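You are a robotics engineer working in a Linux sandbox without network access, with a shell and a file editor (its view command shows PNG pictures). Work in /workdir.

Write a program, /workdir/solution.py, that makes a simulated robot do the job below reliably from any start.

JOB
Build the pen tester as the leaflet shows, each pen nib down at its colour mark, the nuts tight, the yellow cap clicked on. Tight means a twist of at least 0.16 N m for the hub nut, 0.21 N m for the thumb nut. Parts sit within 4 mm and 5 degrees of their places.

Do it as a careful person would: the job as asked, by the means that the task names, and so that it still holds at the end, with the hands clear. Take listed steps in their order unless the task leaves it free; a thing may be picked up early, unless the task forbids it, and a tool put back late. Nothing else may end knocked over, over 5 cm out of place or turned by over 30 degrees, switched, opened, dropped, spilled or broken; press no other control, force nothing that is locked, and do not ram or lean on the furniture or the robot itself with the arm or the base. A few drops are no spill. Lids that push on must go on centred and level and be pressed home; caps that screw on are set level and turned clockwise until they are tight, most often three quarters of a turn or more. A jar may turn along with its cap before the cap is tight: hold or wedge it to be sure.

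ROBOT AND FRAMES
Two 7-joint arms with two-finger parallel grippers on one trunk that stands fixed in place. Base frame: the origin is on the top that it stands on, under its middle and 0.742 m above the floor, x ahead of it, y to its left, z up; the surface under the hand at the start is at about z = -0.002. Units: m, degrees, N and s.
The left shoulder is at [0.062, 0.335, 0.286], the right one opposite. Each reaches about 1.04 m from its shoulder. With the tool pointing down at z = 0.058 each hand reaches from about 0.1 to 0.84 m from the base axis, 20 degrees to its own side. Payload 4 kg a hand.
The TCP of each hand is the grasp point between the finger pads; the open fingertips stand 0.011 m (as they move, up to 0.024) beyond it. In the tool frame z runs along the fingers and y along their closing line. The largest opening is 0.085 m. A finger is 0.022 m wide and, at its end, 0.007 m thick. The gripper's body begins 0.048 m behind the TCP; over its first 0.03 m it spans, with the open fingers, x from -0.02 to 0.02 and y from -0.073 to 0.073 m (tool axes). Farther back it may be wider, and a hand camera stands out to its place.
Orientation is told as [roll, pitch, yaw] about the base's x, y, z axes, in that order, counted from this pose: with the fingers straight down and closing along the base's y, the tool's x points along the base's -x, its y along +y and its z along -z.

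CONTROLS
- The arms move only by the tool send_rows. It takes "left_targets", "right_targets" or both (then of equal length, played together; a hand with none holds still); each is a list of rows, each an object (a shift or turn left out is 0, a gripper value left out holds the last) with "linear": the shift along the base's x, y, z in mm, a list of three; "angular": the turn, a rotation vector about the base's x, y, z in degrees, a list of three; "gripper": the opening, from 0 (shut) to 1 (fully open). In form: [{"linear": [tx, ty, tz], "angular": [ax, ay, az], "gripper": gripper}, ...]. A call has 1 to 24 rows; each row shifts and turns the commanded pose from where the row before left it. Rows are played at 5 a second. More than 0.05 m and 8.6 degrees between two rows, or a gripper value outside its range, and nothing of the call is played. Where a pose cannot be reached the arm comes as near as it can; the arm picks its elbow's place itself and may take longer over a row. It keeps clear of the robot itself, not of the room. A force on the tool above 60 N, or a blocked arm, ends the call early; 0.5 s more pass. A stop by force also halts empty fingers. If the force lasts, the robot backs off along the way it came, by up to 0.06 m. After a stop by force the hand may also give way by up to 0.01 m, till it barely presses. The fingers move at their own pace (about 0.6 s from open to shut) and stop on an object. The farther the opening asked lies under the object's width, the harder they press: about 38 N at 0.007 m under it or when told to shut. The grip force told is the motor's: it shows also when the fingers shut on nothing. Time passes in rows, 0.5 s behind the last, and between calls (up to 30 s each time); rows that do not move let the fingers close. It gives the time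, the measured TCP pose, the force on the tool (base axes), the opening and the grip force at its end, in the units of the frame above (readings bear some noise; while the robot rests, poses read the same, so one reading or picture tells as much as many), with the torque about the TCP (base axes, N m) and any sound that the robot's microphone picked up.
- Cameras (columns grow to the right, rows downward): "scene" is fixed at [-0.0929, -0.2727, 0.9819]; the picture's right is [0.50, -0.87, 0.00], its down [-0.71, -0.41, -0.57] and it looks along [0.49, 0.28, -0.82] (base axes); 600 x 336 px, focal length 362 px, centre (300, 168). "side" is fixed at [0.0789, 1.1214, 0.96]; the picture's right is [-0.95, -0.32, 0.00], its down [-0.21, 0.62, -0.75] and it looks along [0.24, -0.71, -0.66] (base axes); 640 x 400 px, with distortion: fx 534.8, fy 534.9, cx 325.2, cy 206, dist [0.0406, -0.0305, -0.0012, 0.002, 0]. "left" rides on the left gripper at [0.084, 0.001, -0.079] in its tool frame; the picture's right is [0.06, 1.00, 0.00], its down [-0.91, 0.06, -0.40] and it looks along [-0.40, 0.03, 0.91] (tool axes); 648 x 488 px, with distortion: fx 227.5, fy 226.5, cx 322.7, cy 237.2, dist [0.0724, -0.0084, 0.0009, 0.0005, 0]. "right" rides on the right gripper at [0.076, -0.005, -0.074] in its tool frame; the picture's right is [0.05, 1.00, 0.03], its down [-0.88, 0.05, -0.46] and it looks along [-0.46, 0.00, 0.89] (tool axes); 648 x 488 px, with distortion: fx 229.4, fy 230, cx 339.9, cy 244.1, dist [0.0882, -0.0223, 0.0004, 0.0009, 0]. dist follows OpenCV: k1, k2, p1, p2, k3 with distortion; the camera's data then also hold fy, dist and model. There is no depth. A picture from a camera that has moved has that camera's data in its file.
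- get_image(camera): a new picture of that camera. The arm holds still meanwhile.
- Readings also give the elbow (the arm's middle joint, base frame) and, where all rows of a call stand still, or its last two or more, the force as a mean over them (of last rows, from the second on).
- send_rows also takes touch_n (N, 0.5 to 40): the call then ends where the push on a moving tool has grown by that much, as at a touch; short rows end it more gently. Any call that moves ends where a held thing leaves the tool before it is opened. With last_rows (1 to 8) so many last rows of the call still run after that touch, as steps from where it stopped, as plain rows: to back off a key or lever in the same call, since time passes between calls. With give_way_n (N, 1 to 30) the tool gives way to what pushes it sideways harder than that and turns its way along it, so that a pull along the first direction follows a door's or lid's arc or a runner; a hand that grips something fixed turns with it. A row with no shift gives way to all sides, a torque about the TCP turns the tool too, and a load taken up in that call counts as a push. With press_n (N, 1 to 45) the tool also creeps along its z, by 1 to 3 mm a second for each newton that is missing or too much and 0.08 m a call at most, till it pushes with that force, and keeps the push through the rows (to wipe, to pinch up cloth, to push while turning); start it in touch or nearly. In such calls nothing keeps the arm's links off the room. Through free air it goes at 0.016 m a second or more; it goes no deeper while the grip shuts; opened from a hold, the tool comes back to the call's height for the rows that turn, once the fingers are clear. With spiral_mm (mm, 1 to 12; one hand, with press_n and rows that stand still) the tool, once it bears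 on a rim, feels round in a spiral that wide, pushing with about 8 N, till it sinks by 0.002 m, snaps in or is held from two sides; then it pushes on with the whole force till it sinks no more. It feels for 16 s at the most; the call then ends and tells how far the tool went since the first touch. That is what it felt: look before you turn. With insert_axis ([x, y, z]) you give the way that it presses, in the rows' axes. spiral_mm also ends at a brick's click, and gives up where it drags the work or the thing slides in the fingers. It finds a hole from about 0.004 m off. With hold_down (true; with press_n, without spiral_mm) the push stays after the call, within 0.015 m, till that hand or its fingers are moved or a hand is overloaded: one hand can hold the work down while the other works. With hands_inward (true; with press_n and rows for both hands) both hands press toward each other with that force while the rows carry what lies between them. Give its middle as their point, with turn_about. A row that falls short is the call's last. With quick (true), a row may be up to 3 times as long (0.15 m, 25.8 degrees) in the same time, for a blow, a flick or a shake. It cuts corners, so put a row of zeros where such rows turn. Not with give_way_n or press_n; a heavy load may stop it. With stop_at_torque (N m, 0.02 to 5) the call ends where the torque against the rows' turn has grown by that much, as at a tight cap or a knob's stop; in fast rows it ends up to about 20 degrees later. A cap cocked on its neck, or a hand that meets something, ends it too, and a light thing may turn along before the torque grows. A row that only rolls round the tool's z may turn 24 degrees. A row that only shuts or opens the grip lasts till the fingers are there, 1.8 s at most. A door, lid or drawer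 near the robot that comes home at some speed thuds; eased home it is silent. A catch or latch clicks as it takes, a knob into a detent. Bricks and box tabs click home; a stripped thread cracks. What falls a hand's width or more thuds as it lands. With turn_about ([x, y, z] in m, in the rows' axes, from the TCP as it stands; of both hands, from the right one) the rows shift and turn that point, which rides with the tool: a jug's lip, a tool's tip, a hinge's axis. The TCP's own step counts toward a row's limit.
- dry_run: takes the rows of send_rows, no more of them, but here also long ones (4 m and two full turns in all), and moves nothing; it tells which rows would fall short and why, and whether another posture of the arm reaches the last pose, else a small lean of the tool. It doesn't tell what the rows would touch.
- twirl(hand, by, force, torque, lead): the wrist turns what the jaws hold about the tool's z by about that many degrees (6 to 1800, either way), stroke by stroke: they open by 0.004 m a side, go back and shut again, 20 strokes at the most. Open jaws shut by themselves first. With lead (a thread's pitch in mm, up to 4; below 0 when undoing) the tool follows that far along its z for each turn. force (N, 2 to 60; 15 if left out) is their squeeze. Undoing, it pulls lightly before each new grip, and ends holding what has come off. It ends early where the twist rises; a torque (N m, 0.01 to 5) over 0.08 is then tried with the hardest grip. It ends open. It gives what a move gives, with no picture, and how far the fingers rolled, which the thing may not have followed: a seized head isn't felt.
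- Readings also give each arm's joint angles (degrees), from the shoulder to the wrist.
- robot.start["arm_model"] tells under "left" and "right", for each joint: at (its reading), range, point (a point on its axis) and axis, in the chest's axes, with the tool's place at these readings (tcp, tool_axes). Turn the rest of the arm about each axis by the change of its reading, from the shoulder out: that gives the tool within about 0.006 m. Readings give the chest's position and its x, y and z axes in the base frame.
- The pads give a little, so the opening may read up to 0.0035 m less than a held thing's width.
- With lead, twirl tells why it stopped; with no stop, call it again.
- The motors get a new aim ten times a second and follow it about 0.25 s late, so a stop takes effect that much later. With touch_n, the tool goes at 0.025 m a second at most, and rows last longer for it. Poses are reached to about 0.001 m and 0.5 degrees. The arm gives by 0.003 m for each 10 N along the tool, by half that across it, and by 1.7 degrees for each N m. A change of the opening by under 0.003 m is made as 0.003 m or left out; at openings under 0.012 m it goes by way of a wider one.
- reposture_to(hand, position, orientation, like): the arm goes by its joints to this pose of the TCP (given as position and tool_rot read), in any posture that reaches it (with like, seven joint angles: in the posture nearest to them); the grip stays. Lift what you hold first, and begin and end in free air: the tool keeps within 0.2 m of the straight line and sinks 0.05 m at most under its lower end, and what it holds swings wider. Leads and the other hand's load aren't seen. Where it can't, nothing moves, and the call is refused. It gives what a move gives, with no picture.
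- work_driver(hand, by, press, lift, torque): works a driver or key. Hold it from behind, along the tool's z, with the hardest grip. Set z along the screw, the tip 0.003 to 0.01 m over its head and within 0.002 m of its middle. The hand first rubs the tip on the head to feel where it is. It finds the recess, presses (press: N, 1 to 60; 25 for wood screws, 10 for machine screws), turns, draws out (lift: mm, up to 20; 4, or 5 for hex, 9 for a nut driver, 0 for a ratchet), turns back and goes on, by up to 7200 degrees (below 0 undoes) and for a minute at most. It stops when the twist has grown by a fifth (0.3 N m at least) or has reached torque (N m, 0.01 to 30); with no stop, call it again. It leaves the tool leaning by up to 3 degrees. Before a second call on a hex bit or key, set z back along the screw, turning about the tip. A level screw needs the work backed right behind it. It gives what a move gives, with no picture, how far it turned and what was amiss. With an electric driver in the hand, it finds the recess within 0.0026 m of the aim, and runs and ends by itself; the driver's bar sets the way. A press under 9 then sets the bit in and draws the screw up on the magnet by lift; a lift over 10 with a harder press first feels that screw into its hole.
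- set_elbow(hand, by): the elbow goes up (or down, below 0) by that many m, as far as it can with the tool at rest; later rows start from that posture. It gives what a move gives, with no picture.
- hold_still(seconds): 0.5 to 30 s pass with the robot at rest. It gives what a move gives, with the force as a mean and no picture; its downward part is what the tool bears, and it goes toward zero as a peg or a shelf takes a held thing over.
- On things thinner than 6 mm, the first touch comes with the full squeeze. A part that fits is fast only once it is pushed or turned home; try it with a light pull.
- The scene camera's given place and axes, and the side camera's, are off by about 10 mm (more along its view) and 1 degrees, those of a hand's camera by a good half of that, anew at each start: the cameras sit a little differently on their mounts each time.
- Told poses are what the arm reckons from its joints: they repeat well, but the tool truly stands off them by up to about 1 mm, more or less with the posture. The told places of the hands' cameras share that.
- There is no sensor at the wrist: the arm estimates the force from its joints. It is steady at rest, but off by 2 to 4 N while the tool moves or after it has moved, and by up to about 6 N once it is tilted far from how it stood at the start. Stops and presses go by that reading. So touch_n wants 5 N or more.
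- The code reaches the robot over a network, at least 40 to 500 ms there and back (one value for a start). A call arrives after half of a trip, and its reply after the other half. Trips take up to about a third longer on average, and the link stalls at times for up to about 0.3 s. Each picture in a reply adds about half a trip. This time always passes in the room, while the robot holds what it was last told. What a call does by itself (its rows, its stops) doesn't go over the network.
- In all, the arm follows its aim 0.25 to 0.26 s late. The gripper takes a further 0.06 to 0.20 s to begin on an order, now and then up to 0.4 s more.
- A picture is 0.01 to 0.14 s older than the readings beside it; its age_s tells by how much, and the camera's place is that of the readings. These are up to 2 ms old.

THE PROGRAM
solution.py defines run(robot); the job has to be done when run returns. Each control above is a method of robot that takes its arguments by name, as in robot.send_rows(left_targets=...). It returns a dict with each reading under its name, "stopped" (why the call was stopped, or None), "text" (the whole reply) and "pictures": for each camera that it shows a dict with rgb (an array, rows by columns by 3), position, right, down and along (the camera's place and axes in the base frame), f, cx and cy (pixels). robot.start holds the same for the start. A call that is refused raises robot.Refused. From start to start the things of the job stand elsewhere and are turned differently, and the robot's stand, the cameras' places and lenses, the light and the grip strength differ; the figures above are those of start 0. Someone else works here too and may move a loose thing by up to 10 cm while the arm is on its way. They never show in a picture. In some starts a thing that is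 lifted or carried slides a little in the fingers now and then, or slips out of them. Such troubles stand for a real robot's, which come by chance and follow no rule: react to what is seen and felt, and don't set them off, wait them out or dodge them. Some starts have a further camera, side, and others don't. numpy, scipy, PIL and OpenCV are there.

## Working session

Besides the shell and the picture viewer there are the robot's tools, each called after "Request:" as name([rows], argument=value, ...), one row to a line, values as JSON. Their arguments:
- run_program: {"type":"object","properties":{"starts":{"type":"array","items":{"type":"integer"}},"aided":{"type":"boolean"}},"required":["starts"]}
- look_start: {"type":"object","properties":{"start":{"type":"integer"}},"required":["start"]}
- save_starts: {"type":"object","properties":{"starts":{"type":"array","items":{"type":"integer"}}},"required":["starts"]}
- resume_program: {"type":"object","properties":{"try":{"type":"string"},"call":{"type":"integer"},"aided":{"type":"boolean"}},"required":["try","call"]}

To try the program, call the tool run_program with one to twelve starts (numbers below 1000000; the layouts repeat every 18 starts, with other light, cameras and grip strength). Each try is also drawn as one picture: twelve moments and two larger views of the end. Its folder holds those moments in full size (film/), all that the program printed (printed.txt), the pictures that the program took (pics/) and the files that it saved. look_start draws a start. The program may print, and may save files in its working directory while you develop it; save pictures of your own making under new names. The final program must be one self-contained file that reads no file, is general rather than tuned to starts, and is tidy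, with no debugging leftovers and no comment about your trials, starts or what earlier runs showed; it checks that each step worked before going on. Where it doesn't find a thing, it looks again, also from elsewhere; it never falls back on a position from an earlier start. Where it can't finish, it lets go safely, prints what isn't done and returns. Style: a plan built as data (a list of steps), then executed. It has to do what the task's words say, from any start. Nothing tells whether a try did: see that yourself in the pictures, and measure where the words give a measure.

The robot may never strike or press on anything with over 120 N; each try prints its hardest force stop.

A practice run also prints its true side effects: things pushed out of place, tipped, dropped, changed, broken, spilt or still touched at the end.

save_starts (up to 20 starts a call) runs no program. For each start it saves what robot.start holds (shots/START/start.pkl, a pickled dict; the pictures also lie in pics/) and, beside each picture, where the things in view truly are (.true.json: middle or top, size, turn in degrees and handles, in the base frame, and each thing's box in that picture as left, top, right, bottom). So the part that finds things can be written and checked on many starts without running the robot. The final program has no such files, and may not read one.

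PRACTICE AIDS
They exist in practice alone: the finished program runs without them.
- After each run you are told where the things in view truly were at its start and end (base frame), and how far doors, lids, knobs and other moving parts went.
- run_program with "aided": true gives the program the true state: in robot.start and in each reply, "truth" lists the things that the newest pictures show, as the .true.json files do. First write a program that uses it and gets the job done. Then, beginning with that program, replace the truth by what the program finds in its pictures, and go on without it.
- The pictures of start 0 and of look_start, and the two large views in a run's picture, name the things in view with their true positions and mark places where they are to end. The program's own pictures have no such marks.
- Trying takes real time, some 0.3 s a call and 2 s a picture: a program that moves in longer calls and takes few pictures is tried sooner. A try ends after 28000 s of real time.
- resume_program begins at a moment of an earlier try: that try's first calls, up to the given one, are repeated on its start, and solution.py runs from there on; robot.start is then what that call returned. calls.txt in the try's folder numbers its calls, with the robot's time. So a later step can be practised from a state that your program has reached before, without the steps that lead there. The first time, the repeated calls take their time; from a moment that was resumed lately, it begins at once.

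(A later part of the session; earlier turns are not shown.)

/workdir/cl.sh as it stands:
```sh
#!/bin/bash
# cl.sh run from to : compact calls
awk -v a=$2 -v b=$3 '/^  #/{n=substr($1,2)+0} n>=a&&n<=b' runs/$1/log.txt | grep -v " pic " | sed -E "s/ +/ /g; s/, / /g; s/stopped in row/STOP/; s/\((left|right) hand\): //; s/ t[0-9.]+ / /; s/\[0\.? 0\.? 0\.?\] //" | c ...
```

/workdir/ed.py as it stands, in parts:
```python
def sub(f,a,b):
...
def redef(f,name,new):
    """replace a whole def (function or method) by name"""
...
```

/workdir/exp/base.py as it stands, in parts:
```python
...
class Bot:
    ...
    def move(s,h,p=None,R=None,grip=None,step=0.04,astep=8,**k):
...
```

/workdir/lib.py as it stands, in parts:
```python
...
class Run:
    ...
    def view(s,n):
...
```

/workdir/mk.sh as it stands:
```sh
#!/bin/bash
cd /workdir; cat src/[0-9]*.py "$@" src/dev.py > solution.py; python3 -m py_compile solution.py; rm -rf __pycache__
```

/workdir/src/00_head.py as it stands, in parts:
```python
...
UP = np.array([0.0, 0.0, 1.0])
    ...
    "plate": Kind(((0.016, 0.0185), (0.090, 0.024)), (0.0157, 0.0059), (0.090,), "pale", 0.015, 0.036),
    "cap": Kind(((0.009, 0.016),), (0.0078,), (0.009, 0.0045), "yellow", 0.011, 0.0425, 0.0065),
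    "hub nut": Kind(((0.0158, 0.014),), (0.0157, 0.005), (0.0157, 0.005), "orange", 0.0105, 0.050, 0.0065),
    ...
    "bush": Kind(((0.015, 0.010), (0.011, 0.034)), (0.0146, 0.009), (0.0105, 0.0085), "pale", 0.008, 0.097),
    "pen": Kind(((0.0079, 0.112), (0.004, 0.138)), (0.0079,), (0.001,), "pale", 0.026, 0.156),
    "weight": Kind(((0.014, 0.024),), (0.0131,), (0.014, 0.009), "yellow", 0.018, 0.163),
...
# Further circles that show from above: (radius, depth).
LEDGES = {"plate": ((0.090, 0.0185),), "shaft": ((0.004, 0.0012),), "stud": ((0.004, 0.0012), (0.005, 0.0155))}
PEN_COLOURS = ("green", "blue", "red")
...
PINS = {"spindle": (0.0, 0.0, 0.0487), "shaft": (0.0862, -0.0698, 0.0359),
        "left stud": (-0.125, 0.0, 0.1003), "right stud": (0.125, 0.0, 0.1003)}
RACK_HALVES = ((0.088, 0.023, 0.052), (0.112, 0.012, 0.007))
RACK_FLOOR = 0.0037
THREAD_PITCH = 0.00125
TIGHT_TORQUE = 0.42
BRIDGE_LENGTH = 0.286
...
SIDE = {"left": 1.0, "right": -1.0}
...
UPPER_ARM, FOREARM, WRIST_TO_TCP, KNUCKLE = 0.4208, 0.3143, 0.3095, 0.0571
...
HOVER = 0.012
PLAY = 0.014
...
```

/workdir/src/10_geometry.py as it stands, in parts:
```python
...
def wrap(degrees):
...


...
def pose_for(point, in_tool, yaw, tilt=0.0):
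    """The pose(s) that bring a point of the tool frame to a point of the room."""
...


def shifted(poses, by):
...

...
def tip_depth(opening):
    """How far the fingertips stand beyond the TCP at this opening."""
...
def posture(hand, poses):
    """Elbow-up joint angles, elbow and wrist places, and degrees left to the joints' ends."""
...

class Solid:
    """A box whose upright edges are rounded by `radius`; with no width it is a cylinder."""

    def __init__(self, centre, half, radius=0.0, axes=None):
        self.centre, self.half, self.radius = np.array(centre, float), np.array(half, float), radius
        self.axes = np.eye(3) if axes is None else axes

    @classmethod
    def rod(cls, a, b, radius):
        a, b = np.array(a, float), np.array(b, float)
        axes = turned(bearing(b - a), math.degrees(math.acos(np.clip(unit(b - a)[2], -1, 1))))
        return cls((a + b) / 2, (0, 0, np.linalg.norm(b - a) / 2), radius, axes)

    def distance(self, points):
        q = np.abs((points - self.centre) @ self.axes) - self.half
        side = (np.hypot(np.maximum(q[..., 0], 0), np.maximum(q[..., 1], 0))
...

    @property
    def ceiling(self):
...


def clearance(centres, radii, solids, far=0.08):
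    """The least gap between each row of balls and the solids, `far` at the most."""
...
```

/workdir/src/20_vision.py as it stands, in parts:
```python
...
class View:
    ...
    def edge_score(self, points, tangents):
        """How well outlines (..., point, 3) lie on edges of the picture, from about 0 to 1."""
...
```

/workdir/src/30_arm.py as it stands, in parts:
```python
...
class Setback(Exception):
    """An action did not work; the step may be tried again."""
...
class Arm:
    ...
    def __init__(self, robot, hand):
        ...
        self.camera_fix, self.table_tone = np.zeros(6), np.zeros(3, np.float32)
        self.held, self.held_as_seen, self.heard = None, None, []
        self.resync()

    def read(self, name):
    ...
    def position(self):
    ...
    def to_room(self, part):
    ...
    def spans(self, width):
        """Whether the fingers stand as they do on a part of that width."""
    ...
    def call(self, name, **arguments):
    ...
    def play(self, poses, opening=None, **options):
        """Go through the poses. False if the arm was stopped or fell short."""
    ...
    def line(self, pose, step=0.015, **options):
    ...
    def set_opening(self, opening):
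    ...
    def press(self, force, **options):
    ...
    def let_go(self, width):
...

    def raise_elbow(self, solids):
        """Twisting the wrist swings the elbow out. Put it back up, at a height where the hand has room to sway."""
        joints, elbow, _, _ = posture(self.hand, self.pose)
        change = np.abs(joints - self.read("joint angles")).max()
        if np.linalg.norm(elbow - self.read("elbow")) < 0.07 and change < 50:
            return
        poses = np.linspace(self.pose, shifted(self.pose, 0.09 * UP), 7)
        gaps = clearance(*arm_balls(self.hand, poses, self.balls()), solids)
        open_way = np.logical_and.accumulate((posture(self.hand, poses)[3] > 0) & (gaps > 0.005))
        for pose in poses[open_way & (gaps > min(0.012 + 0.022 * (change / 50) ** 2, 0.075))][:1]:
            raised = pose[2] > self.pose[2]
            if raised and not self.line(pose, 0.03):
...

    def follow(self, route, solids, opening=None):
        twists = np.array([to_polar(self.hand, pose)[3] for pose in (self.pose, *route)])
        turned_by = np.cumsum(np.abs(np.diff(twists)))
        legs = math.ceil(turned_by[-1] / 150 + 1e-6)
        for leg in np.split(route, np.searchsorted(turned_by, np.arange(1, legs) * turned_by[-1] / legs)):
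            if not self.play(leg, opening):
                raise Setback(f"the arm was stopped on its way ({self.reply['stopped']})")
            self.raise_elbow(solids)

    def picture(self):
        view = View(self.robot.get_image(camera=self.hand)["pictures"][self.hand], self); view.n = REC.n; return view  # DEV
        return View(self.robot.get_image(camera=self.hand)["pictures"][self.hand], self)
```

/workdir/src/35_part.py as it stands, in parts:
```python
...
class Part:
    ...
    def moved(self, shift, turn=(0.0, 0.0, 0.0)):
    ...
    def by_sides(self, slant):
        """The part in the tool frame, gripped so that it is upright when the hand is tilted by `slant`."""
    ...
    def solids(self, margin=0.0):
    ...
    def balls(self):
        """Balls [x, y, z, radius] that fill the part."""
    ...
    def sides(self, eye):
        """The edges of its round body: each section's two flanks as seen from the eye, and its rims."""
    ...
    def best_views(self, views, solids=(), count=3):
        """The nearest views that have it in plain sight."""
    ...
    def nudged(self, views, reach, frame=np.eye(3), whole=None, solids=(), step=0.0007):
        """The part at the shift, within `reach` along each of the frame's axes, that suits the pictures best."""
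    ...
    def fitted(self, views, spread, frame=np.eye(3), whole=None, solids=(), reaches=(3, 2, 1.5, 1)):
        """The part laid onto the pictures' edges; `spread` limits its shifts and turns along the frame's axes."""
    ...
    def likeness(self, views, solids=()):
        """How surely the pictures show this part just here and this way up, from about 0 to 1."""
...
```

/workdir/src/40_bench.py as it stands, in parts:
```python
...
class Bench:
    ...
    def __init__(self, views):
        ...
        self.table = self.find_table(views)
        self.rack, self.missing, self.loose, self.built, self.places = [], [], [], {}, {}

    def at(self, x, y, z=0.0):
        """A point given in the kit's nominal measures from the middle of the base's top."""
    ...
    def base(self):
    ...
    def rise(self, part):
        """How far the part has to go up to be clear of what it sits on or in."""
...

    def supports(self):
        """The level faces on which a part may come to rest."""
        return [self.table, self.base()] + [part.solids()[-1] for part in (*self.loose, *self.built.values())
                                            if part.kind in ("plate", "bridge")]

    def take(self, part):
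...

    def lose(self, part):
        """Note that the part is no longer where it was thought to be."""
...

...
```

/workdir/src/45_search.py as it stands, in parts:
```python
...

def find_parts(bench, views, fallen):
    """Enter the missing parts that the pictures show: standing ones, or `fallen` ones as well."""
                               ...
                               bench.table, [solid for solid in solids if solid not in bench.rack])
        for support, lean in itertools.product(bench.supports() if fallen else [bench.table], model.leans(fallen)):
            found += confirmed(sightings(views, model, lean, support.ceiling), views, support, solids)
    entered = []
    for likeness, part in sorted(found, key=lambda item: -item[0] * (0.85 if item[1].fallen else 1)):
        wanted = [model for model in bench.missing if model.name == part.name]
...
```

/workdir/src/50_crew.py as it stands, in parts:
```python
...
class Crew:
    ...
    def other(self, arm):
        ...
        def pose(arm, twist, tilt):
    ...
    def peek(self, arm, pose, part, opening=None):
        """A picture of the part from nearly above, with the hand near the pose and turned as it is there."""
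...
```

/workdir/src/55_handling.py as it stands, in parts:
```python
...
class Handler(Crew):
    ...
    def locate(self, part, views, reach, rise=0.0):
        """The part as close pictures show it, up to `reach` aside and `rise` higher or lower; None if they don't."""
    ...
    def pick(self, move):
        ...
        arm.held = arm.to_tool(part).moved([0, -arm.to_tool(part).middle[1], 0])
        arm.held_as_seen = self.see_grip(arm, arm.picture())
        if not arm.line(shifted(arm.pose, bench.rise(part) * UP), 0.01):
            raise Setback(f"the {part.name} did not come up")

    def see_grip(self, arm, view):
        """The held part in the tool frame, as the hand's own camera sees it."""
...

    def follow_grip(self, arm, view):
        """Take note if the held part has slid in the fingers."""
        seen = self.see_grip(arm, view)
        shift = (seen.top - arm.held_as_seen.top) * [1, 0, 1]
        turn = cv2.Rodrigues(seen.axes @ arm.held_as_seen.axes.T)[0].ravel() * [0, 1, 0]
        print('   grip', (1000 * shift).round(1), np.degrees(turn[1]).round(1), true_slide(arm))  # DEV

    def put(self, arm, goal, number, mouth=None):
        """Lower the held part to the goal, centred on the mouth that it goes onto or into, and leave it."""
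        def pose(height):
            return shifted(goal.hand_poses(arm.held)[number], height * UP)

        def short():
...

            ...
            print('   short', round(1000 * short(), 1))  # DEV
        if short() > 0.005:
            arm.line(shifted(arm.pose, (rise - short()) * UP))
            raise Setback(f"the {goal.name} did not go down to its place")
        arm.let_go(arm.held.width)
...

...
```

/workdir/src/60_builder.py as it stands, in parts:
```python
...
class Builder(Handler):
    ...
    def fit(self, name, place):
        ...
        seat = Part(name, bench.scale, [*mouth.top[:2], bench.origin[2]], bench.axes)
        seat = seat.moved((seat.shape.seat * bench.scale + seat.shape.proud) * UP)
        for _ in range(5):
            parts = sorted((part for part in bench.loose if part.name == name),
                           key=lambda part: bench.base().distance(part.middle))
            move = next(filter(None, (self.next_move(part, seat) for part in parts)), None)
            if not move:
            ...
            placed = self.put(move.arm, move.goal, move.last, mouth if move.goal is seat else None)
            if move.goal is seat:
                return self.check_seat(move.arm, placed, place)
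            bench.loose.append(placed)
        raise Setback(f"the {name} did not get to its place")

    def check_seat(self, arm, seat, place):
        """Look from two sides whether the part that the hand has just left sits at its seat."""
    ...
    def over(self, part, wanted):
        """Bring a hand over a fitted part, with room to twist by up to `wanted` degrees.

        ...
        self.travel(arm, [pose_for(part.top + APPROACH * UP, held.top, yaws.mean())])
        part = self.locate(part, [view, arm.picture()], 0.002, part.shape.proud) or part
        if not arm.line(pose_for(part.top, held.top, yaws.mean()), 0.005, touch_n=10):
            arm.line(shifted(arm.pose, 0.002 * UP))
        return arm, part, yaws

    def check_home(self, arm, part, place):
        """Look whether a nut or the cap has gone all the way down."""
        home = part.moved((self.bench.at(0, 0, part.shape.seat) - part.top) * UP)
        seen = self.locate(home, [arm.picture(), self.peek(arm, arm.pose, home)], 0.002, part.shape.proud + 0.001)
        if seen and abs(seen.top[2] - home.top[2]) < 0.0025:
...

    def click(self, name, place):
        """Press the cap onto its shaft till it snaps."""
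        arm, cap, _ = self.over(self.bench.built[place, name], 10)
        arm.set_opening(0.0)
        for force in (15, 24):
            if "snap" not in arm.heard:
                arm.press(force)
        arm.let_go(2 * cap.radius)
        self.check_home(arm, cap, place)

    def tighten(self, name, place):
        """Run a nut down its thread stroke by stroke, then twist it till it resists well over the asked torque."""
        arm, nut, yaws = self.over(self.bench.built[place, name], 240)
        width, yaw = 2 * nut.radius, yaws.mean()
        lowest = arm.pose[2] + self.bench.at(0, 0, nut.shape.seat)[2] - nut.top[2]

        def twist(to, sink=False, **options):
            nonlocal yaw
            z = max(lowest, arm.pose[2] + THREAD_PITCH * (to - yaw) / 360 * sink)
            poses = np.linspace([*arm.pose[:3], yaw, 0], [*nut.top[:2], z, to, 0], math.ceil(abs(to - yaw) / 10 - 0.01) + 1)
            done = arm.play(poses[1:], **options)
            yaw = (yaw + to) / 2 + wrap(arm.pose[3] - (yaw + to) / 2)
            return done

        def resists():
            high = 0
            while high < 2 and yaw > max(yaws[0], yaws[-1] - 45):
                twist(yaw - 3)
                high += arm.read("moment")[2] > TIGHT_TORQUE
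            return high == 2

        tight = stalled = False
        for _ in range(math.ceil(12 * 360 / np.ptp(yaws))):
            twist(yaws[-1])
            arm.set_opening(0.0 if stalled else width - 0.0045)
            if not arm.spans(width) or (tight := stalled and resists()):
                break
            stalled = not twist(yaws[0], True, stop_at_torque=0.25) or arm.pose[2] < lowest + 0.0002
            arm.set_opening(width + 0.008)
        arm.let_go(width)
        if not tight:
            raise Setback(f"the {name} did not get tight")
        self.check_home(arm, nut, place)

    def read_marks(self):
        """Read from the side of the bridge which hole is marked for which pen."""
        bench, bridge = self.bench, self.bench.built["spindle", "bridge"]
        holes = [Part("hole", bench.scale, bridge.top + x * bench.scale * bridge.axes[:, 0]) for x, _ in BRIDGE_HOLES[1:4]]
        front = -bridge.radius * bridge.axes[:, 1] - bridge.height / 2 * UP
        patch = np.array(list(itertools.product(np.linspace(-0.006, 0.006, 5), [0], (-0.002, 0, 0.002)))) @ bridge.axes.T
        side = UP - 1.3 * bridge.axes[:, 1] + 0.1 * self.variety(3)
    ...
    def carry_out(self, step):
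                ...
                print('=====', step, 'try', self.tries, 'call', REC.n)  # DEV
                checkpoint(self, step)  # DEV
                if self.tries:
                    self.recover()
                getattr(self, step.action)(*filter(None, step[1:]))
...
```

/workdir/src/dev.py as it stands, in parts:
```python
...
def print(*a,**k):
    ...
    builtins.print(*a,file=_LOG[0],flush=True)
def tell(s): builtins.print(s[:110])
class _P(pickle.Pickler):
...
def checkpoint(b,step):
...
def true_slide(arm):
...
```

```bash
cd /workdir && python3 - <<'E'
from ed import *
sub('00','(0.0079,), (0.001,)','(0.0072,), (0.001,)')
sub('00','''LEDGES = {"plate": ((0.090, 0.0185),), "shaft": ((0.004, 0.0012),), "stud": ((0.004, 0.0012), (0.005, 0.0155))}''',
'''LEDGES = {"plate": ((0.090, 0.0185),), "pen": ((0.0079, 0.0053),), "shaft": ((0.004, 0.0012),),
          "stud": ((0.004, 0.0012), (0.005, 0.0155))}''')
sub('00','RACK_FLOOR = 0.0037','RACK_FLOOR = 0.0045')
sub('10','''class Solid:''','''def swayed_balls(hand, pose, joints, balls):
    """Centres and radii of the tool's balls while the joints go from these angles to the pose's elbow-up ones."""
    side = SIDE[hand]
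    q = np.linspace(joints, posture(hand, pose)[0], 21) * [-side, 1, side, 1, side, 1, side]
    upper = Rotation.from_euler("ZY", q[:, :2], degrees=True)
    fore = upper * Rotation.from_euler("ZY", q[:, 2:4], degrees=True)
    tool = fore * Rotation.from_euler("ZYZ", q[:, 4:] + [0, 0, 180], degrees=True)
    path = upper.apply(UPPER_ARM * UP) + fore.apply(FOREARM * UP) + tool.apply(WRIST_TO_TCP * UP)
    path += pose[:3] - np.linspace(path[0], path[-1], len(path))
    return path[:, None] + balls[:, :3] @ tool.inv().as_matrix(), balls[:, 3]


class Solid:''')
redef('30','raise_elbow','''
    def raise_elbow(self, solids):
        """Turning the hand swings the elbow out. Put it back up if the hand has room to sway meanwhile."""
        (joints, _, _, slack), now = posture(self.hand, self.pose), self.read("joint angles")
        if (slack > 0 and np.abs(joints - now).max() > 30
                and clearance(*swayed_balls(self.hand, self.pose, now, self.balls()), solids).min() > 0.015):
            self.call("reposture_to", hand=self.hand, position=self.pose[:3].tolist(), like=joints.tolist(),
                      orientation=[0.0, float(self.pose[4]), float(wrap(self.pose[3]))])
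            if not self.arrived(self.pose):
                raise Setback("the arm was stopped on its way")
''')
redef('30','follow','''
    def follow(self, route, solids, opening=None):
        """Go along a route in legs so short that the elbow cannot stray far."""
        route = np.array([self.pose, *route])
        turns = np.abs(wrap(np.diff(posture(self.hand, route)[0][:, [0, 6]], axis=0))).sum(1).cumsum()
        legs = math.ceil(turns[-1] / 100 + 1e-6)
        for leg in np.split(route, 1 + np.searchsorted(turns, np.arange(1, legs) * turns[-1] / legs)):
            arrived = self.play(leg, opening)
            self.raise_elbow(solids)
            if not arrived:
                raise Setback("the arm was stopped on its way")
''')
sub('30','self.held, self.held_as_seen, self.heard = None, None, []','self.held, self.heard = None, []')
sub('55','''        arm.held_as_seen = self.see_grip(arm, arm.picture())
''','')
redef('55','see_grip','')
redef('55','follow_grip','''
    def follow_grip(self, arm, view):
        """Take note if the hand's camera clearly shows that the held part has slid in the fingers."""
        part, spread = arm.to_room(arm.held), np.array([0.001, 0.0005, 0.001, 0, 0.02, 0])
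        stayed, slid = (guess.fitted([view], spread, arm.axes, True, reaches=(2, 1.5, 1))
                        for guess in (part, part.moved(-0.003 * UP).nudged([view], (0.002, 0.002, 0.007), whole=True)))
        NOTES.append(('grip', REC.n, part, slid, [view.n]))  # DEV
        if slid.edge_score(view, True) > 1.5 * stayed.edge_score(view, True) + 0.05:
            arm.held = arm.held.moved((slid.top - part.top) @ arm.axes * [1, 0, 1])
            print('   SLID', (1000 * (slid.top - part.top) @ arm.axes).round(1))  # DEV
        print('   grip', true_slide(arm))  # DEV
''')
sub('55','''        if short() > 0.005:
            arm.line(shifted(arm.pose, (rise - short()) * UP))
''','''        if short() > np.clip((rise - HOVER) / 2, 0.0035, 0.008):
            arm.line(pose(short()))
            arm.line(pose(rise), 0.005)
''')
sub('40','''        return [self.table, self.base()] + [part.solids()[-1] for part in (*self.loose, *self.built.values())
                                            if part.kind in ("plate", "bridge")]''',
'''        studs = Solid(self.at(0, 0, PINS["left stud"][2]) - 0.001 * UP, (0.13, 0.025, 0.001), 0, self.axes)
        wide = [other for other in (*self.loose, *self.built.values()) if other.kind in ("plate", "bridge")]
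        return [self.table, self.base(), *(other.solids()[-1] for other in wide)] + [studs] * (part.kind == "bridge")''')
sub('40','''    def supports(self):
        """The level faces on which a part may come to rest."""''','''    def supports(self, part):
        """The level faces on which the part may come to rest."""''')
sub('40','''        self.rack, self.missing, self.loose, self.built, self.places = [], [], [], {}, {}''','''        self.rack, self.missing, self.loose, self.built, self.places, self.seat = [], [], [], {}, {}, None''')
sub('45','bench.supports() if','bench.supports(model) if')
sub('45','''    entered = []
''','''        if bench.seat and bench.seat.name == model.name:
            found += on_its_pin(bench.seat, bench.rise(bench.seat) - HOVER, views, solids)
    entered = []
''')
sub('45','''def find_parts(''','''def on_its_pin(seat, rise, views, solids):
    """The part at its seat or caught up to `rise` over it, as (likeness, part)."""
    low, best = -seat.shape.proud - 0.002, seat.best_views(views, solids)
    if len(best) < 2:
        return []
    part = seat.moved((rise + low) / 2 * UP).nudged(best, (0.002, 0.002, (rise - low) / 2), solids=solids)
    return [(part.likeness(best, solids), part)]


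def find_parts(''')
sub('60','''        seat = seat.moved((seat.shape.seat * bench.scale + seat.shape.proud) * UP)
        for _ in range(5):
            parts = sorted((part for part in bench.loose if part.name == name),
                           key=lambda part: bench.base().distance(part.middle))
''','''        seat = bench.seat = seat.moved((seat.shape.seat * bench.scale + seat.shape.proud) * UP)
        for _ in range(5):
            parts = sorted((part for part in bench.loose if part.name == name),
                           key=lambda part: bench.base().distance(part.middle))
            if any(bench.accept(part, place) for part in parts):
                return
''')
sub('60','''                return self.check_seat(move.arm, placed, place)
            bench.loose.append(placed)
''','''                placed = self.look_after(move.arm, placed)
            bench.loose.append(placed)
''')
redef('60','check_seat','''
    def look_after(self, arm, part):
        """The part that the hand has just left on the tester, as it is seen from two sides."""
        self.bench.loose.append(part)
        seen = self.locate(part, [arm.picture(), self.peek(arm, arm.pose, part)], 0.0035, 0.004 + part.shape.proud)
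        if not seen:
            self.bench.lose(part)
            raise Setback(f"the {part.name} does not sit at its place")
        self.bench.take(part)
        return seen
''')
sub('40','''    def lose(self, part):''','''    def accept(self, part, place):
        """Enter the part as fitted if it sits at the seat that is to be filled."""
        off, proud = part.top - self.seat.top, part.shape.proud
        if part.fallen or np.hypot(*off[:2]) > 0.005 or not -0.005 - proud < off[2] < 0.0035:
            return False
        self.take(part)
        self.built[place, part.kind], self.seat = part if proud else part.moved(-off * UP), None
        return True

    def lose(self, part):''')
E
./cl.sh 014_start3 100 109 200; ./cl.sh 014_start3 296 303 200;  ./cl.sh 014_start33 1321 1325 200
```

```text
 #100 r 6 [ 0. 0. -209.1] -> [0.3103 -0.0213 0.0914] [-0.1 -0.2 179.8] F[1.9 -0.3 0.0] M0.13 w0.0531 g0.1 q[26 35 -35 112 29 42 -79] 
 #101 r reposture_to -> [0.3108 -0.0206 0.0919] [-0.1 0.0 180.0] F[0.1 -1.0 1.3] M0.0 w0.0531 g0.1 q[51 30 0 113 0 37 -51] 
 locate bearing [-0.3 -0.5 -0. ] 0.56
 #103 r 5 [ 79.7 -0.5 -30. ] -> [0.3908 -0.0216 0.0613] [-0.1 0.0 180.0] F[0.8 -0.4 -0.5] M0.05 w0.0531 g0.1 q[43 38 0 104 0 38 -43] 
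 locate bearing [-0.3 0.3 -0. ] 0.8
 #105 r 8 [ 0. 0. -40.] {'touch_n': 10} -> [0.3904 -0.0215 0.0212] [-0.1 0.0 180.0] F[0.7 0.0 1.1] M0.16 w0.0531 g0.0 q[43 42 0 105 0 32 -43] 
 #106 r 1 [0.0] -> [0.3905 -0.0213 0.0212] [-0.1 0.0 180.0] F[1.0 -0.7 0.2] M0.05 w0.0383 g42.8 q[43 42 0 105 0 32 -43] 
 #108 r 2 [ 0. 0. 12.] -> [0.3902 -0.0215 0.0337] [-0.1 0.1 180.0] F[0.2 -0.5 -1.3] M-0.08 w0.0383 g42.1 q[43 41 0 105 0 34 -43] 
 #109 r 18 [-133.3 240.1 95.6] -> [0.39 -0.0213 0.1464] [-0.2 0.1 180.0] F[0.7 -0.1 -0.7] M-0.07 w0.0 g34.5 q[43 29 0 100 0 51 -43] ['STOP 4 the held thing left the tool']
fit bearing at the spindle: the bearing slipped out of the fingers
===== Step(action='fit' part='bearing' place='spindle') try 1 call 109
 locate pillar [-0.6 0.5 -0. ] 0.69
 #297 l 8 [-77.9 -20.2 -30. ] -> [0.2876 0.0645 0.1125] [0.1 0.0 15.0] F[2.3 -0.9 1.0] M0.05 w0.0399 g0.0 q[48 23 -1 121 1 37 115] 
 locate pillar [ 0.2 -0.2 -0. ] 0.51
 #299 l 9 [ 0. 0. -40.] {'touch_n': 10} -> [0.2883 0.0641 0.0734] [0.0 0.0 15.0] F[0.7 -1.4 0.5] M0.0 w0.0399 g0.1 q[48 28 -1 123 1 29 115] 
 #300 l 1 [0.0] -> [0.2883 0.064 0.0734] [0.0 0.0 15.0] F[0.8 -1.7 0.3] M0.03 w0.0257 g42.7 q[48 28 -1 123 1 29 115] 
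 #302 l 2 [ 0. 0. 12.] -> [0.2879 0.0648 0.0852] [0.0 0.0 15.0] F[2.0 -0.6 -4.1] M0.0 w0.0257 g42.9 q[48 26 -2 122 1 31 115] 
 #303 l 21 [ 68.7 404.8 152.2] -> [0.2882 0.0637 0.1757] [-0.3 -0.1 15.0] F[0.8 -0.9 -1.8] M-0.11 w0.0 g34.1 q[46 16 -3 116 1 49 115] ['STOP 4 the held thing left the tool']
fit pillar at the left stud: the pillar slipped out of the fingers
===== Step(action='fit' part='pillar' place='left stud') try 1 call 303
 #1321 r 8 [ -6.7 1.8 -39.4] {'touch_n': 10} -> [0.3043 -0.393 0.0677] [0.2 -10.2 164.9] F[1.3 -1.2 0.0] M0.1 w0.036 g0.0 q[-8 26 8 131 -6 33 6] 
 #1322 r 1 [0.0] -> [0.3043 -0.393 0.0678] [0.2 -10.2 164.9] F[1.3 -1.3 0.1] M0.12 w0.022 g21.5 q[-8 26 8 131 -6 33 6] 
 #1324 r 2 [ 0. 0. 12.] -> [0.3041 -0.3931 0.0795] [0.2 -10.2 164.9] F[1.6 -1.5 -1.1] M0.05 w0.022 g21.9 q[-8 24 9 131 -5 35 6] 
 #1325 r 11 [-105.5 75.4 131.6] -> [0.2503 -0.343 0.2293] [0.1 -10.1 168.7] F[1.0 -1.0 0.2] M0.03 w0.0 g17.8 q[0 -3 5 126 -1 67 -6] ['heard: thud thud' 'STOP 8 the held thing left the tool']
fit pillar at the right stud: the pillar slipped out of the fingers
===== Step(action='fit' part='pillar' place='right stud') try 1 call 1325
```

```bash
cd /workdir && cat > tq.py <<'E'
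import sys,re
for d in sys.argv[1:]:
    on=False; out=[]
    for l in open(f'runs/{d}/log.txt'):
        if l.startswith('====='):
            on='tighten' in l
            if on: out.append(d+' '+re.findall(r"'([^']*)'",l)[1]+':')
        m=re.match(r'  #\d+ t\S+ \w (\d+) (.*)-> .* M(\S+) w(\S+) g(\S+)',l)
        if on and m and float(m[5])>2:
            w=round(float(m[4])*1e4)
            if '[0 0 0]' in m[2]: out[-1]+=f' |g{float(m[5]):.0f}'; w0=w
            elif int(m[1])>1: out[-1]+=' S'
            else: out[-1]+=f' {float(m[3])*100:.0f}'+(f'({w-w0})' if w!=w0 else '')
    for o in out: print(re.sub(r'( \|g\d+( S)+(?= ))+',lambda m:f' {m[0].count("g")}x{m[0].split()[0]}',o)[:900])
E
python3 tq.py 014_start33 014_start3 | cut -c1-700 | sed -n '1p;2p;5,7p'
```

```text
014_start33 hub nut: 2x|g21 |g22 -11 -1 -7 6 -13 -9 8 -12 13 -6 -3 15 -23 -3 3 S 6x|g21 |g22 18 20 10 23 18 36 40(6) 35(6) 38(9) 34(9) 14(9) 13(9) -6(6) 8(6) 10 S |g22 -4 4 0(-3) 0(-3) 28(-9) 42(-9) 35(-3) 25 19 7 12 14 5(-3) 9(-3) 26(-9) S |g21 14 12 4(-3) -1(-3) 21(-9) 22(-9) 42(-3) 38 26 17 7 19 4(-3) -8(-3) 30(-9) S |g22 15 7 8(-3) 3(-3) 10(-9) 48(-9) 29(-3) 24 16 21 18 24 22(-3) 3(-3) 18(-9) S |g22 18 4 17(-3) 11(-3) 7(-9) 39(-9) 22(-3) 27 24 27 10 27 13(-3) -1(-3) 10(-9) S |g21 24 19 8(-3) 0(-3) 22(-9) 35(-9) 23(-3) 26 34 24 18 2 7(-3) 2(-3) 14(-9) S |g22 17 11 5(-3) 2(-3) 15(-9) 29(-9) 40(-3) 25 15 32 39 20 22(-3) 1(-3) 21(-9) S |g22 20 12 11(-3) -7(-3) 5(-9) 39(-9) 34(-3) 12 20 13 17
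014_start33 hub nut: 1x|g20 |g22 7 7 0(-3) 7(-3) 20(-9) 33(-9) 37(-3) 15 16 19 14 1 2(-3) -2(-3) 20(-9) S |g22 24 22 8(-3) 14(-3) 18(-9) 29(-9) 37(-3) 31 18 15 36 15 7(-3) 2(-3) 32(-9) S |g22 14 5 12(-3) 17(-3) 27(-9) 38(-9) 34(-3) 28 29 23 6 24 12(-3) -14(-3) 23(-9) S |g22 20 21 14(-3) 14(-3) 24(-9) 35(-9) 33(-3) 23 19 15 18 4 -1(-3) 15(-3) 12(-9) S |g22 18 -2 23(-3) 3(-3) 28(-9) 39(-9) 40(-3) 18 24 17 24 13 18(-3) 0(-3) 16(-9) S |g22 17 1 15(-3) 12(-3) 22(-9) 31(-9) 25(-3) 21 20 5 18 12 8(-3) -8(-3) 24(-9) S |g22 10 6 3(-3) 7(-3) 12(-9) 33(-9) 28(-3) 22 22 11 13 1 15(-3) 2(-3) 29(-9) S |g22 7 14 9(-3) 15(-3) 15(-9) 36(-9) 37(-3) 31 2 23 24 15 -1(-3) -7(-3) 18(-9) S |g22 11 28 3(-3) 3(-3) 1
014_start33 thumb nut: 1x|g21 |g21 7 6 8 21 7 1 11 10 13 28 16 16 16 -2 10 S 1x|g21 |g22 14 18 4 1 -2 15 10 -3 8 12 7 3 10 7 4 S 5x|g21 |g22 4 2 4 10 10 9 15 9 3 10 11 17 13 2 -1 S |g22 16 14 9 18 2 7 11 11 10 4 13 25 40 28 15 S |g22 35 22 19 17 15(-2) 26(-8) 29(-2) 25(-2) 15 24 15 20 37 20 31(-2) S |g22 32 22 27 23 10(-2) 18(-8) 34(-2) 41(-2) 41 38 34 38 22 17 20(-2) S |g22 22 5 11 5 3(-2) 20(-8) 33(-2) 53(-2) 34 35 23 19 25 30 10(-2) S |g22 39 26 25 23 10(-2) 18(-8) 34(-2) 30(-2) 20 23 30 23 23 16 2(-2) S |g22 21 24 19 3 -8(-2) 19(-8) 27(-2) 32(-2) 26 34 24 29 20 14 17(-2) S |g22 46 22 36 25 5(-2) 26(-8) 45(-2)
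014_start33 thumb nut: 3x|g21 |g21 7 4 4 17 11 7 5 15 20 15 8 9 11 17 15 S 2x|g21 |g22 8 8 2 8 7 1 3 -14 0 13 1 16 18 10 -4 S |g21 21 29 21 21 18 7 14 21 12 7 1 -5 3 6 3 S 1x|g21 |g22 20 18 30 20 23 21 24(-6) 19(-6) 9(-6) 7(-6) 8(-6) -1(-6) 5(-6) 20(-6) 14(-6) S |g22 47 43
014_start3 hub nut: 8x|g16 |g43 29 22(-3) 13(-6) 43(-10) 80(-6)
```

```bash
cd /workdir && grep -h "twirl" runs/*/log.txt runs/*/printed.txt 2>/dev/null | cut -c1-400 | head -12; ls runs/014_start33; tail -5 runs/014_start33/printed.txt | cut -c1-300
```

```text
  #86 t246.7 r twirl   {'by': 1800, 'force': 20, 'torque': 0.3, 'lead': 1.25} -> [0.3272, 0.2558, 0.1038] [0.7, 0.0, 77.4] F[0.3, 0.2, 0.1] M0.04 w0.0505 g0.0 q[73, 57, 20, 54, -19, 72, -158] ['fingers rolled: 760.0', 'strokes: 5']
  #87 t306.9 r twirl   {'by': 1800, 'force': 20, 'torque': 0.3, 'lead': 1.25} -> [0.3268, 0.2561, 0.1014] [-0.4, -0.2, 77.2] F[1.4, 0.1, -0.9] M0.06 w0.0505 g0.1 q[75, 57, 24, 55, -21, 71, -157] ['fingers rolled: 720.0', 'strokes: 5']
  #160 t534.0 l twirl   {'by': 1800, 'force': 20, 'torque': 0.3, 'lead': 1.25} -> [0.3211, 0.1216, 0.159] [0.8, 0.2, -92.2] F[1.6, -1.1, -0.3] M0.0 w0.0479 g0.1 q[-14, 48, -88, 119, 53, 70, 175] ['fingers rolled: 840.0', 'strokes: 6']
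  #161 t593.9 l twirl   {'by': 1800, 'force': 20, 'torque': 0.3, 'lead': 1.25} -> [0.3215, 0.1214, 0.156] [-0.3, 0.2, -92.3] F[1.0, -1.0, -0.4] M-0.01 w0.0479 g0.1 q[-14, 49, -88, 118, 53, 71, 176] ['fingers rolled: 720.0', 'strokes: 5']
calls.txt
ckpt.pkl
film
film.png
log.pkl
log.txt
notes.pkl
pics
printed.txt
solution.py
#4786 withdraw: the arm was stopped on its way (None)
#5093 withdraw: the arm was stopped on its way (None)
#5400 withdraw: the arm was stopped on its way (None)
#5707 withdraw: the arm was stopped on its way (None)
real 4926 cpu 733
```

```bash
cd /workdir && python3 - <<'E'
from ed import *
redef('60','tighten','''
    def tighten(self, name, place):
        """Run a nut down its thread stroke by stroke, then twist it till it resists well over the asked torque."""
        arm, nut, yaws = self.over(self.bench.built[place, name], 240)
        width, yaw = 2 * nut.radius, yaws.mean()
        lowest = arm.pose[2] + self.bench.at(0, 0, nut.shape.seat)[2] - nut.top[2]

        def twist(to, step=10, pitch=0.0):
            nonlocal yaw
            end = [*nut.top[:2], max(lowest, arm.pose[2] + pitch * (to - yaw) / 360), to, 0]
            poses, yaw = np.linspace([*arm.pose[:3], yaw, 0], end, math.ceil(abs(to - yaw) / step - 0.01) + 1), to
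            if not arm.play(poses[1:]):
                raise Setback(f"the hand was stopped while it turned the {name}")

        def holds_fast():
            """Whether the torque gets high, or the nut stands while its corners work the hardest grip apart."""
            arm.set_opening(0.0)
            torques, openings = [0.0, 0.0], [arm.opening]
            while yaw > max(yaws[0], yaws[-1] - 60) and sorted(torques)[-2] < AMPLE_TORQUE:
                twist(yaw - 3)
                torques.append(arm.read("moment")[2])
                openings.append(arm.opening)
            return sorted(torques)[-2] >= (TIGHT_TORQUE[name] if np.ptp(openings) > 0.00045 else AMPLE_TORQUE)

        try:
            for _ in range(math.ceil((3 + (arm.pose[2] - lowest) / THREAD_PITCH) * 360 / np.ptp(yaws))):
                twist(yaws[-1], 20)
                arm.set_opening(width - 0.0045)
                if not arm.spans(width):
                    raise Setback(f"the fingers did not get hold of the {name}")
                if arm.pose[2] < lowest + 0.0002 and holds_fast():
                    break
                twist(yaws[0], pitch=THREAD_PITCH)
                arm.set_opening(width + 0.008)
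            else:
                raise Setback(f"the {name} did not get tight")
        finally:
            arm.let_go(width)
        self.check_home(arm, nut, place)
''')
sub('00','TIGHT_TORQUE = 0.42','TIGHT_TORQUE = {"hub nut": 0.16, "thumb nut": 0.21}\nAMPLE_TORQUE = 0.42')
redef('60','look_after','''
    def look_after(self, arm, part, reach, rise):
        """The part that the hand has just left, as it is seen from two sides; None if it is not there."""
        views = [arm.picture()]
        with contextlib.suppress(Setback):
            views.append(self.peek(arm, arm.pose, part))
        return self.locate(part, views, reach, rise)
''')
sub('60','''            if move.goal is seat:
                placed = self.look_after(move.arm, placed)
            bench.loose.append(placed)
''','''            bench.loose.append(placed)
            if move.goal is seat:
                seen = self.look_after(move.arm, placed, 0.0035, 0.004 + seat.shape.proud)
                if not seen:
                    bench.lose(placed)
                    raise Setback(f"the {name} does not sit at its place")
                bench.loose[-1] = seen
''')
sub('60','seen = self.locate(home, [arm.picture(), self.peek(arm, arm.pose, home)], 0.002, part.shape.proud + 0.001)','seen = self.look_after(arm, home, 0.002, part.shape.proud + 0.001)')
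sub('60','''                checkpoint(self, step)  # DEV
''','''                checkpoint(self, step)  # DEV
                if self.tries >= 3 or self.tries and "not found" in LAST[-1]: raise KeyError("gave up")  # DEV
''')
sub('dev','def tell(s): builtins.print(s[:110])','LAST=[""]\ndef tell(s): LAST.append(s); builtins.print(s[:110])')
E
sed -n '/def tighten/,/def read_marks/p' src/60_builder.py | head -5; ./mk.sh
```

```text
    def tighten(self, name, place):
        """Run a nut down its thread stroke by stroke, then twist it till it resists well over the asked torque."""
        arm, nut, yaws = self.over(self.bench.built[place, name], 240)
        width, yaw = 2 * nut.radius, yaws.mean()
        lowest = arm.pose[2] + self.bench.at(0, 0, nut.shape.seat)[2] - nut.top[2]
```

```bash
cd /workdir && cat > cap.py <<'E'
import pickle,sys,numpy as np
for d in sys.argv[1:]:
    log=pickle.load(open(f'runs/{d}/log.pkl','rb')); out=[]; last=None; w=None
    for i,(n,k,r) in enumerate(log):
        if not isinstance(r,dict): continue
        if r.get('heard') and 'thud' not in r['heard']: out.append(f"#{i}:{r['heard']}")
        if n=='get_image':
            T={t['name']:t for t in r['truth']}
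            w=T.get('drive wheel',w)
            if 'shaft cap' in T and w and np.hypot(*(np.array(T['shaft cap']['centre'])-w['centre'])[:2])<0.004:
                z=round(1000*(T['shaft cap']['centre'][2]-w['centre'][2]-w['size'][2]/2-T['shaft cap']['size'][2]/2),1)
                if z!=last: out.append(f'#{i}:{z}'); last=z
        elif k.get('press_n',0)>10: out.append(f"#{i}:P{k['press_n']}")
    print(d,*out[:14])
E
python3 cap.py 013_start3 013_start18 013_start35 014_start3 014_start33 014_start34; ./cl.sh 014_start33 174 190 250;  ./cl.sh 014_start3 215 218 250
```

```text
013_start3 #194:23.5 #198:2.5
013_start18 #222:21.0 #226:2.0
013_start35 #154:21.5 #159:1.5
014_start3 #203:23.5 #207:2.5 #216:P15 #217:snap #217:P24 #220:1.5
014_start33 #174:22.5 #178:1.5 #187:P15 #188:P24
014_start34 #210:22.0 #214:2.0 #226:P15 #227:P24
 grip [-4.8 0. 0.3] 1.0 ('TRUE' [-0.3 0.5 -0.5] 0)
 #175 l 6 [ 0. 0. -16.3] {'touch_n': 8} -> [0.2203 -0.2735 0.0917] [0.1 -20.1 -113.7] F[-1.3 1.9 2.8] M0.12 w0.0168 g21.7 q[73 46 9 84 -33 41 -111] 
 short 0.4
 #176 l 1 [26.8] -> [0.2206 -0.2736 0.0893] [0.1 -20.1 -113.7] F[-1.1 0.5 0.7] M0.18 w0.0273 g0.2 q[73 46 9 84 -33 41 -111] 
 #177 l 5 [ 5.4 12.5 37.6] -> [0.2259 -0.2608 0.1269] [0.2 -20.1 -113.7] F[-0.8 -0.8 -1.7] M-0.24 w0.0273 g0.0 q[73 42 10 84 -32 45 -112] 
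 #179 l 4 [-31.8 -73.4 30. ] -> [0.1934 -0.3339 0.1568] [0.1 -19.9 -113.7] F[0.2 0.8 -0.4] M-0.03 w0.0273 g0.2 q[79 47 14 67 -29 55 -123] 
 locate cap [-0.5 0.5 -4.4] 0.48
===== Step(action='click' part='cap' place='shaft') try 0 call 180
 #181 l 10 [ 1.3 46.9 -27.4] [30.8] -> [0.1953 -0.2874 0.1302] [0.2 -0.2 -171.1] F[-0.1 0.8 -1.7] M-0.06 w0.0313 g0.1 q[81 52 8 57 -7 71 -82] 
 locate cap [-0.4 0.3 0. ] 0.58
 #183 l 3 [19.3 3.5 -5. ] -> [0.2148 -0.2837 0.1244] [0.1 -0.2 -171.0] F[-0.9 -0.5 0.9] M-0.1 w0.0313 g0.1 q[79 53 8 57 -7 71 -81] 
 locate cap [ 0.1 -0. 0.4] 0.58
 #185 l 8 [ 0.1 0. -39.6] {'touch_n': 10} -> [0.2146 -0.2839 0.0848] [0.1 -0.2 -171.0] F[-0.4 0.3 0.9] M-0.01 w0.0313 g0.0 q[79 55 8 59 -8 66 -80] 
 #186 l 1 [0.0] -> [0.2146 -0.2839 0.0849] [0.1 -0.2 -171.0] F[0.1 -0.3 0.4] M-0.14 w0.0165 g21.7 q[79 55 8 59 -8 66 -80] 
 #187 l 5 {'press_n': 15} -> [0.2148 -0.2845 0.0846] [0.2 -0.1 -171.0] F[-1.4 6.6 15.6] M-0.14 w0.0165 g22.5 q[79 56 8 59 -8 66 -80] 
 #188 l 5 {'press_n': 24} -> [0.215 -0.2847 0.077] [0.0 -0.1 -171.0] F[-3.2 8.6 20.7] M0.0 w0.0159 g22.0 q[79 56 8 59 -8 65 -80] 
 #189 l 1 [26.8] -> [0.2151 -0.2845 0.0769] [0.1 -0.1 -171.0] F[-0.9 1.3 -0.2] M-0.07 w0.0264 g0.0 q[79 56 8 60 -8 65 -80] 
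 #190 l 4 [ 0.1 0. 40. ] -> [0.2151 -0.284 0.1035] [0.2 -0.1 -171.0] F[0.5 0.2 -2.6] M-0.2 w0.0264 g0.0 q[79 54 8 58 -7 68 -80] 
 #215 r 1 [0.0] -> [0.2475 0.1674 0.0955] [0.0 0.2 -45.8] F[-0.7 -0.2 -0.7] M0.18 w0.0191 g42.7 q[73 42 6 86 -5 52 69] 
 #216 r 5 {'press_n': 15} -> [0.2474 0.1675 0.0951] [0.1 0.3 -45.8] F[-2.9 -5.7 15.4] M0.16 w0.0191 g43.2 q[73 42 6 86 -5 52 69] 
 #217 r 5 {'press_n': 24} -> [0.2473 0.167 0.0941] [0.1 0.3 -45.8] F[-2.4 -9.5 23.9] M0.09 w0.0191 g42.3 q[72 42 6 86 -5 52 69] ['heard: snap']
 #218 r 1 [29.5] -> [0.2473 0.1669 0.094] [0.1 0.3 -45.8] F[0.5 0.1 -0.4] M0.12 w0.029 g0.0 q[72 42 6 86 -5 52 69] 
```

```bash
cd /workdir && python3 - <<'E'
from ed import *
sub('00','"yellow", 0.011, 0.0425, 0.0065','"yellow", 0.011, 0.0432, 0.0018')
sub('60','''        part = self.locate(part, [view, arm.picture()], 0.002, part.shape.proud) or part
        if not arm.line(pose_for(part.top, held.top, yaws.mean()), 0.005, touch_n=10):
            arm.line(shifted(arm.pose, 0.002 * UP))
        return arm, part, yaws
''','''        return arm, self.locate(part, [view, arm.picture()], 0.002, part.shape.proud) or part, yaws
''')
sub('60','''        width, yaw = 2 * nut.radius, yaws.mean()
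''','''        width, yaw = 2 * nut.radius, yaws.mean()
        if not arm.line(pose_for(nut.top, nut.by_sides(0).top, yaw), 0.005, touch_n=10):
            arm.line(shifted(arm.pose, 0.002 * UP))
''')
redef('60','click','''
    def click(self, name, place):
        """Press on the cap with the closed fingertips, harder and harder till it is heard or felt to snap."""
        def snapped():
            return any("snap" in sound for either in self.arms for sound in either.heard)

        arm, cap, yaws = self.over(self.bench.built[place, name], 10)
        above, heights = arm.pose, []
        arm.set_opening(0.0)
        arm.line(pose_for(cap.top - 0.002 * UP, [0, 0, tip_depth(0)], yaws.mean()), 0.004, touch_n=6)
        for force in (6, 18, 27, 36, 45):
            arm.press(force)
            heights.append(arm.position[2])
            if snapped():
                break
        arm.line(above, 0.01)
        arm.set_opening(2 * cap.radius + PLAY)
        print('   cap', (1000 * (np.array(heights) - heights[0])).round(1))  # DEV
        if not snapped() and np.ptp(heights) < 0.0012 and self.tries < 2:
            raise Setback("the cap did not click")
        self.check_home(arm, cap, place)
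''')
E
./mk.sh
```

```text
(no output)
```

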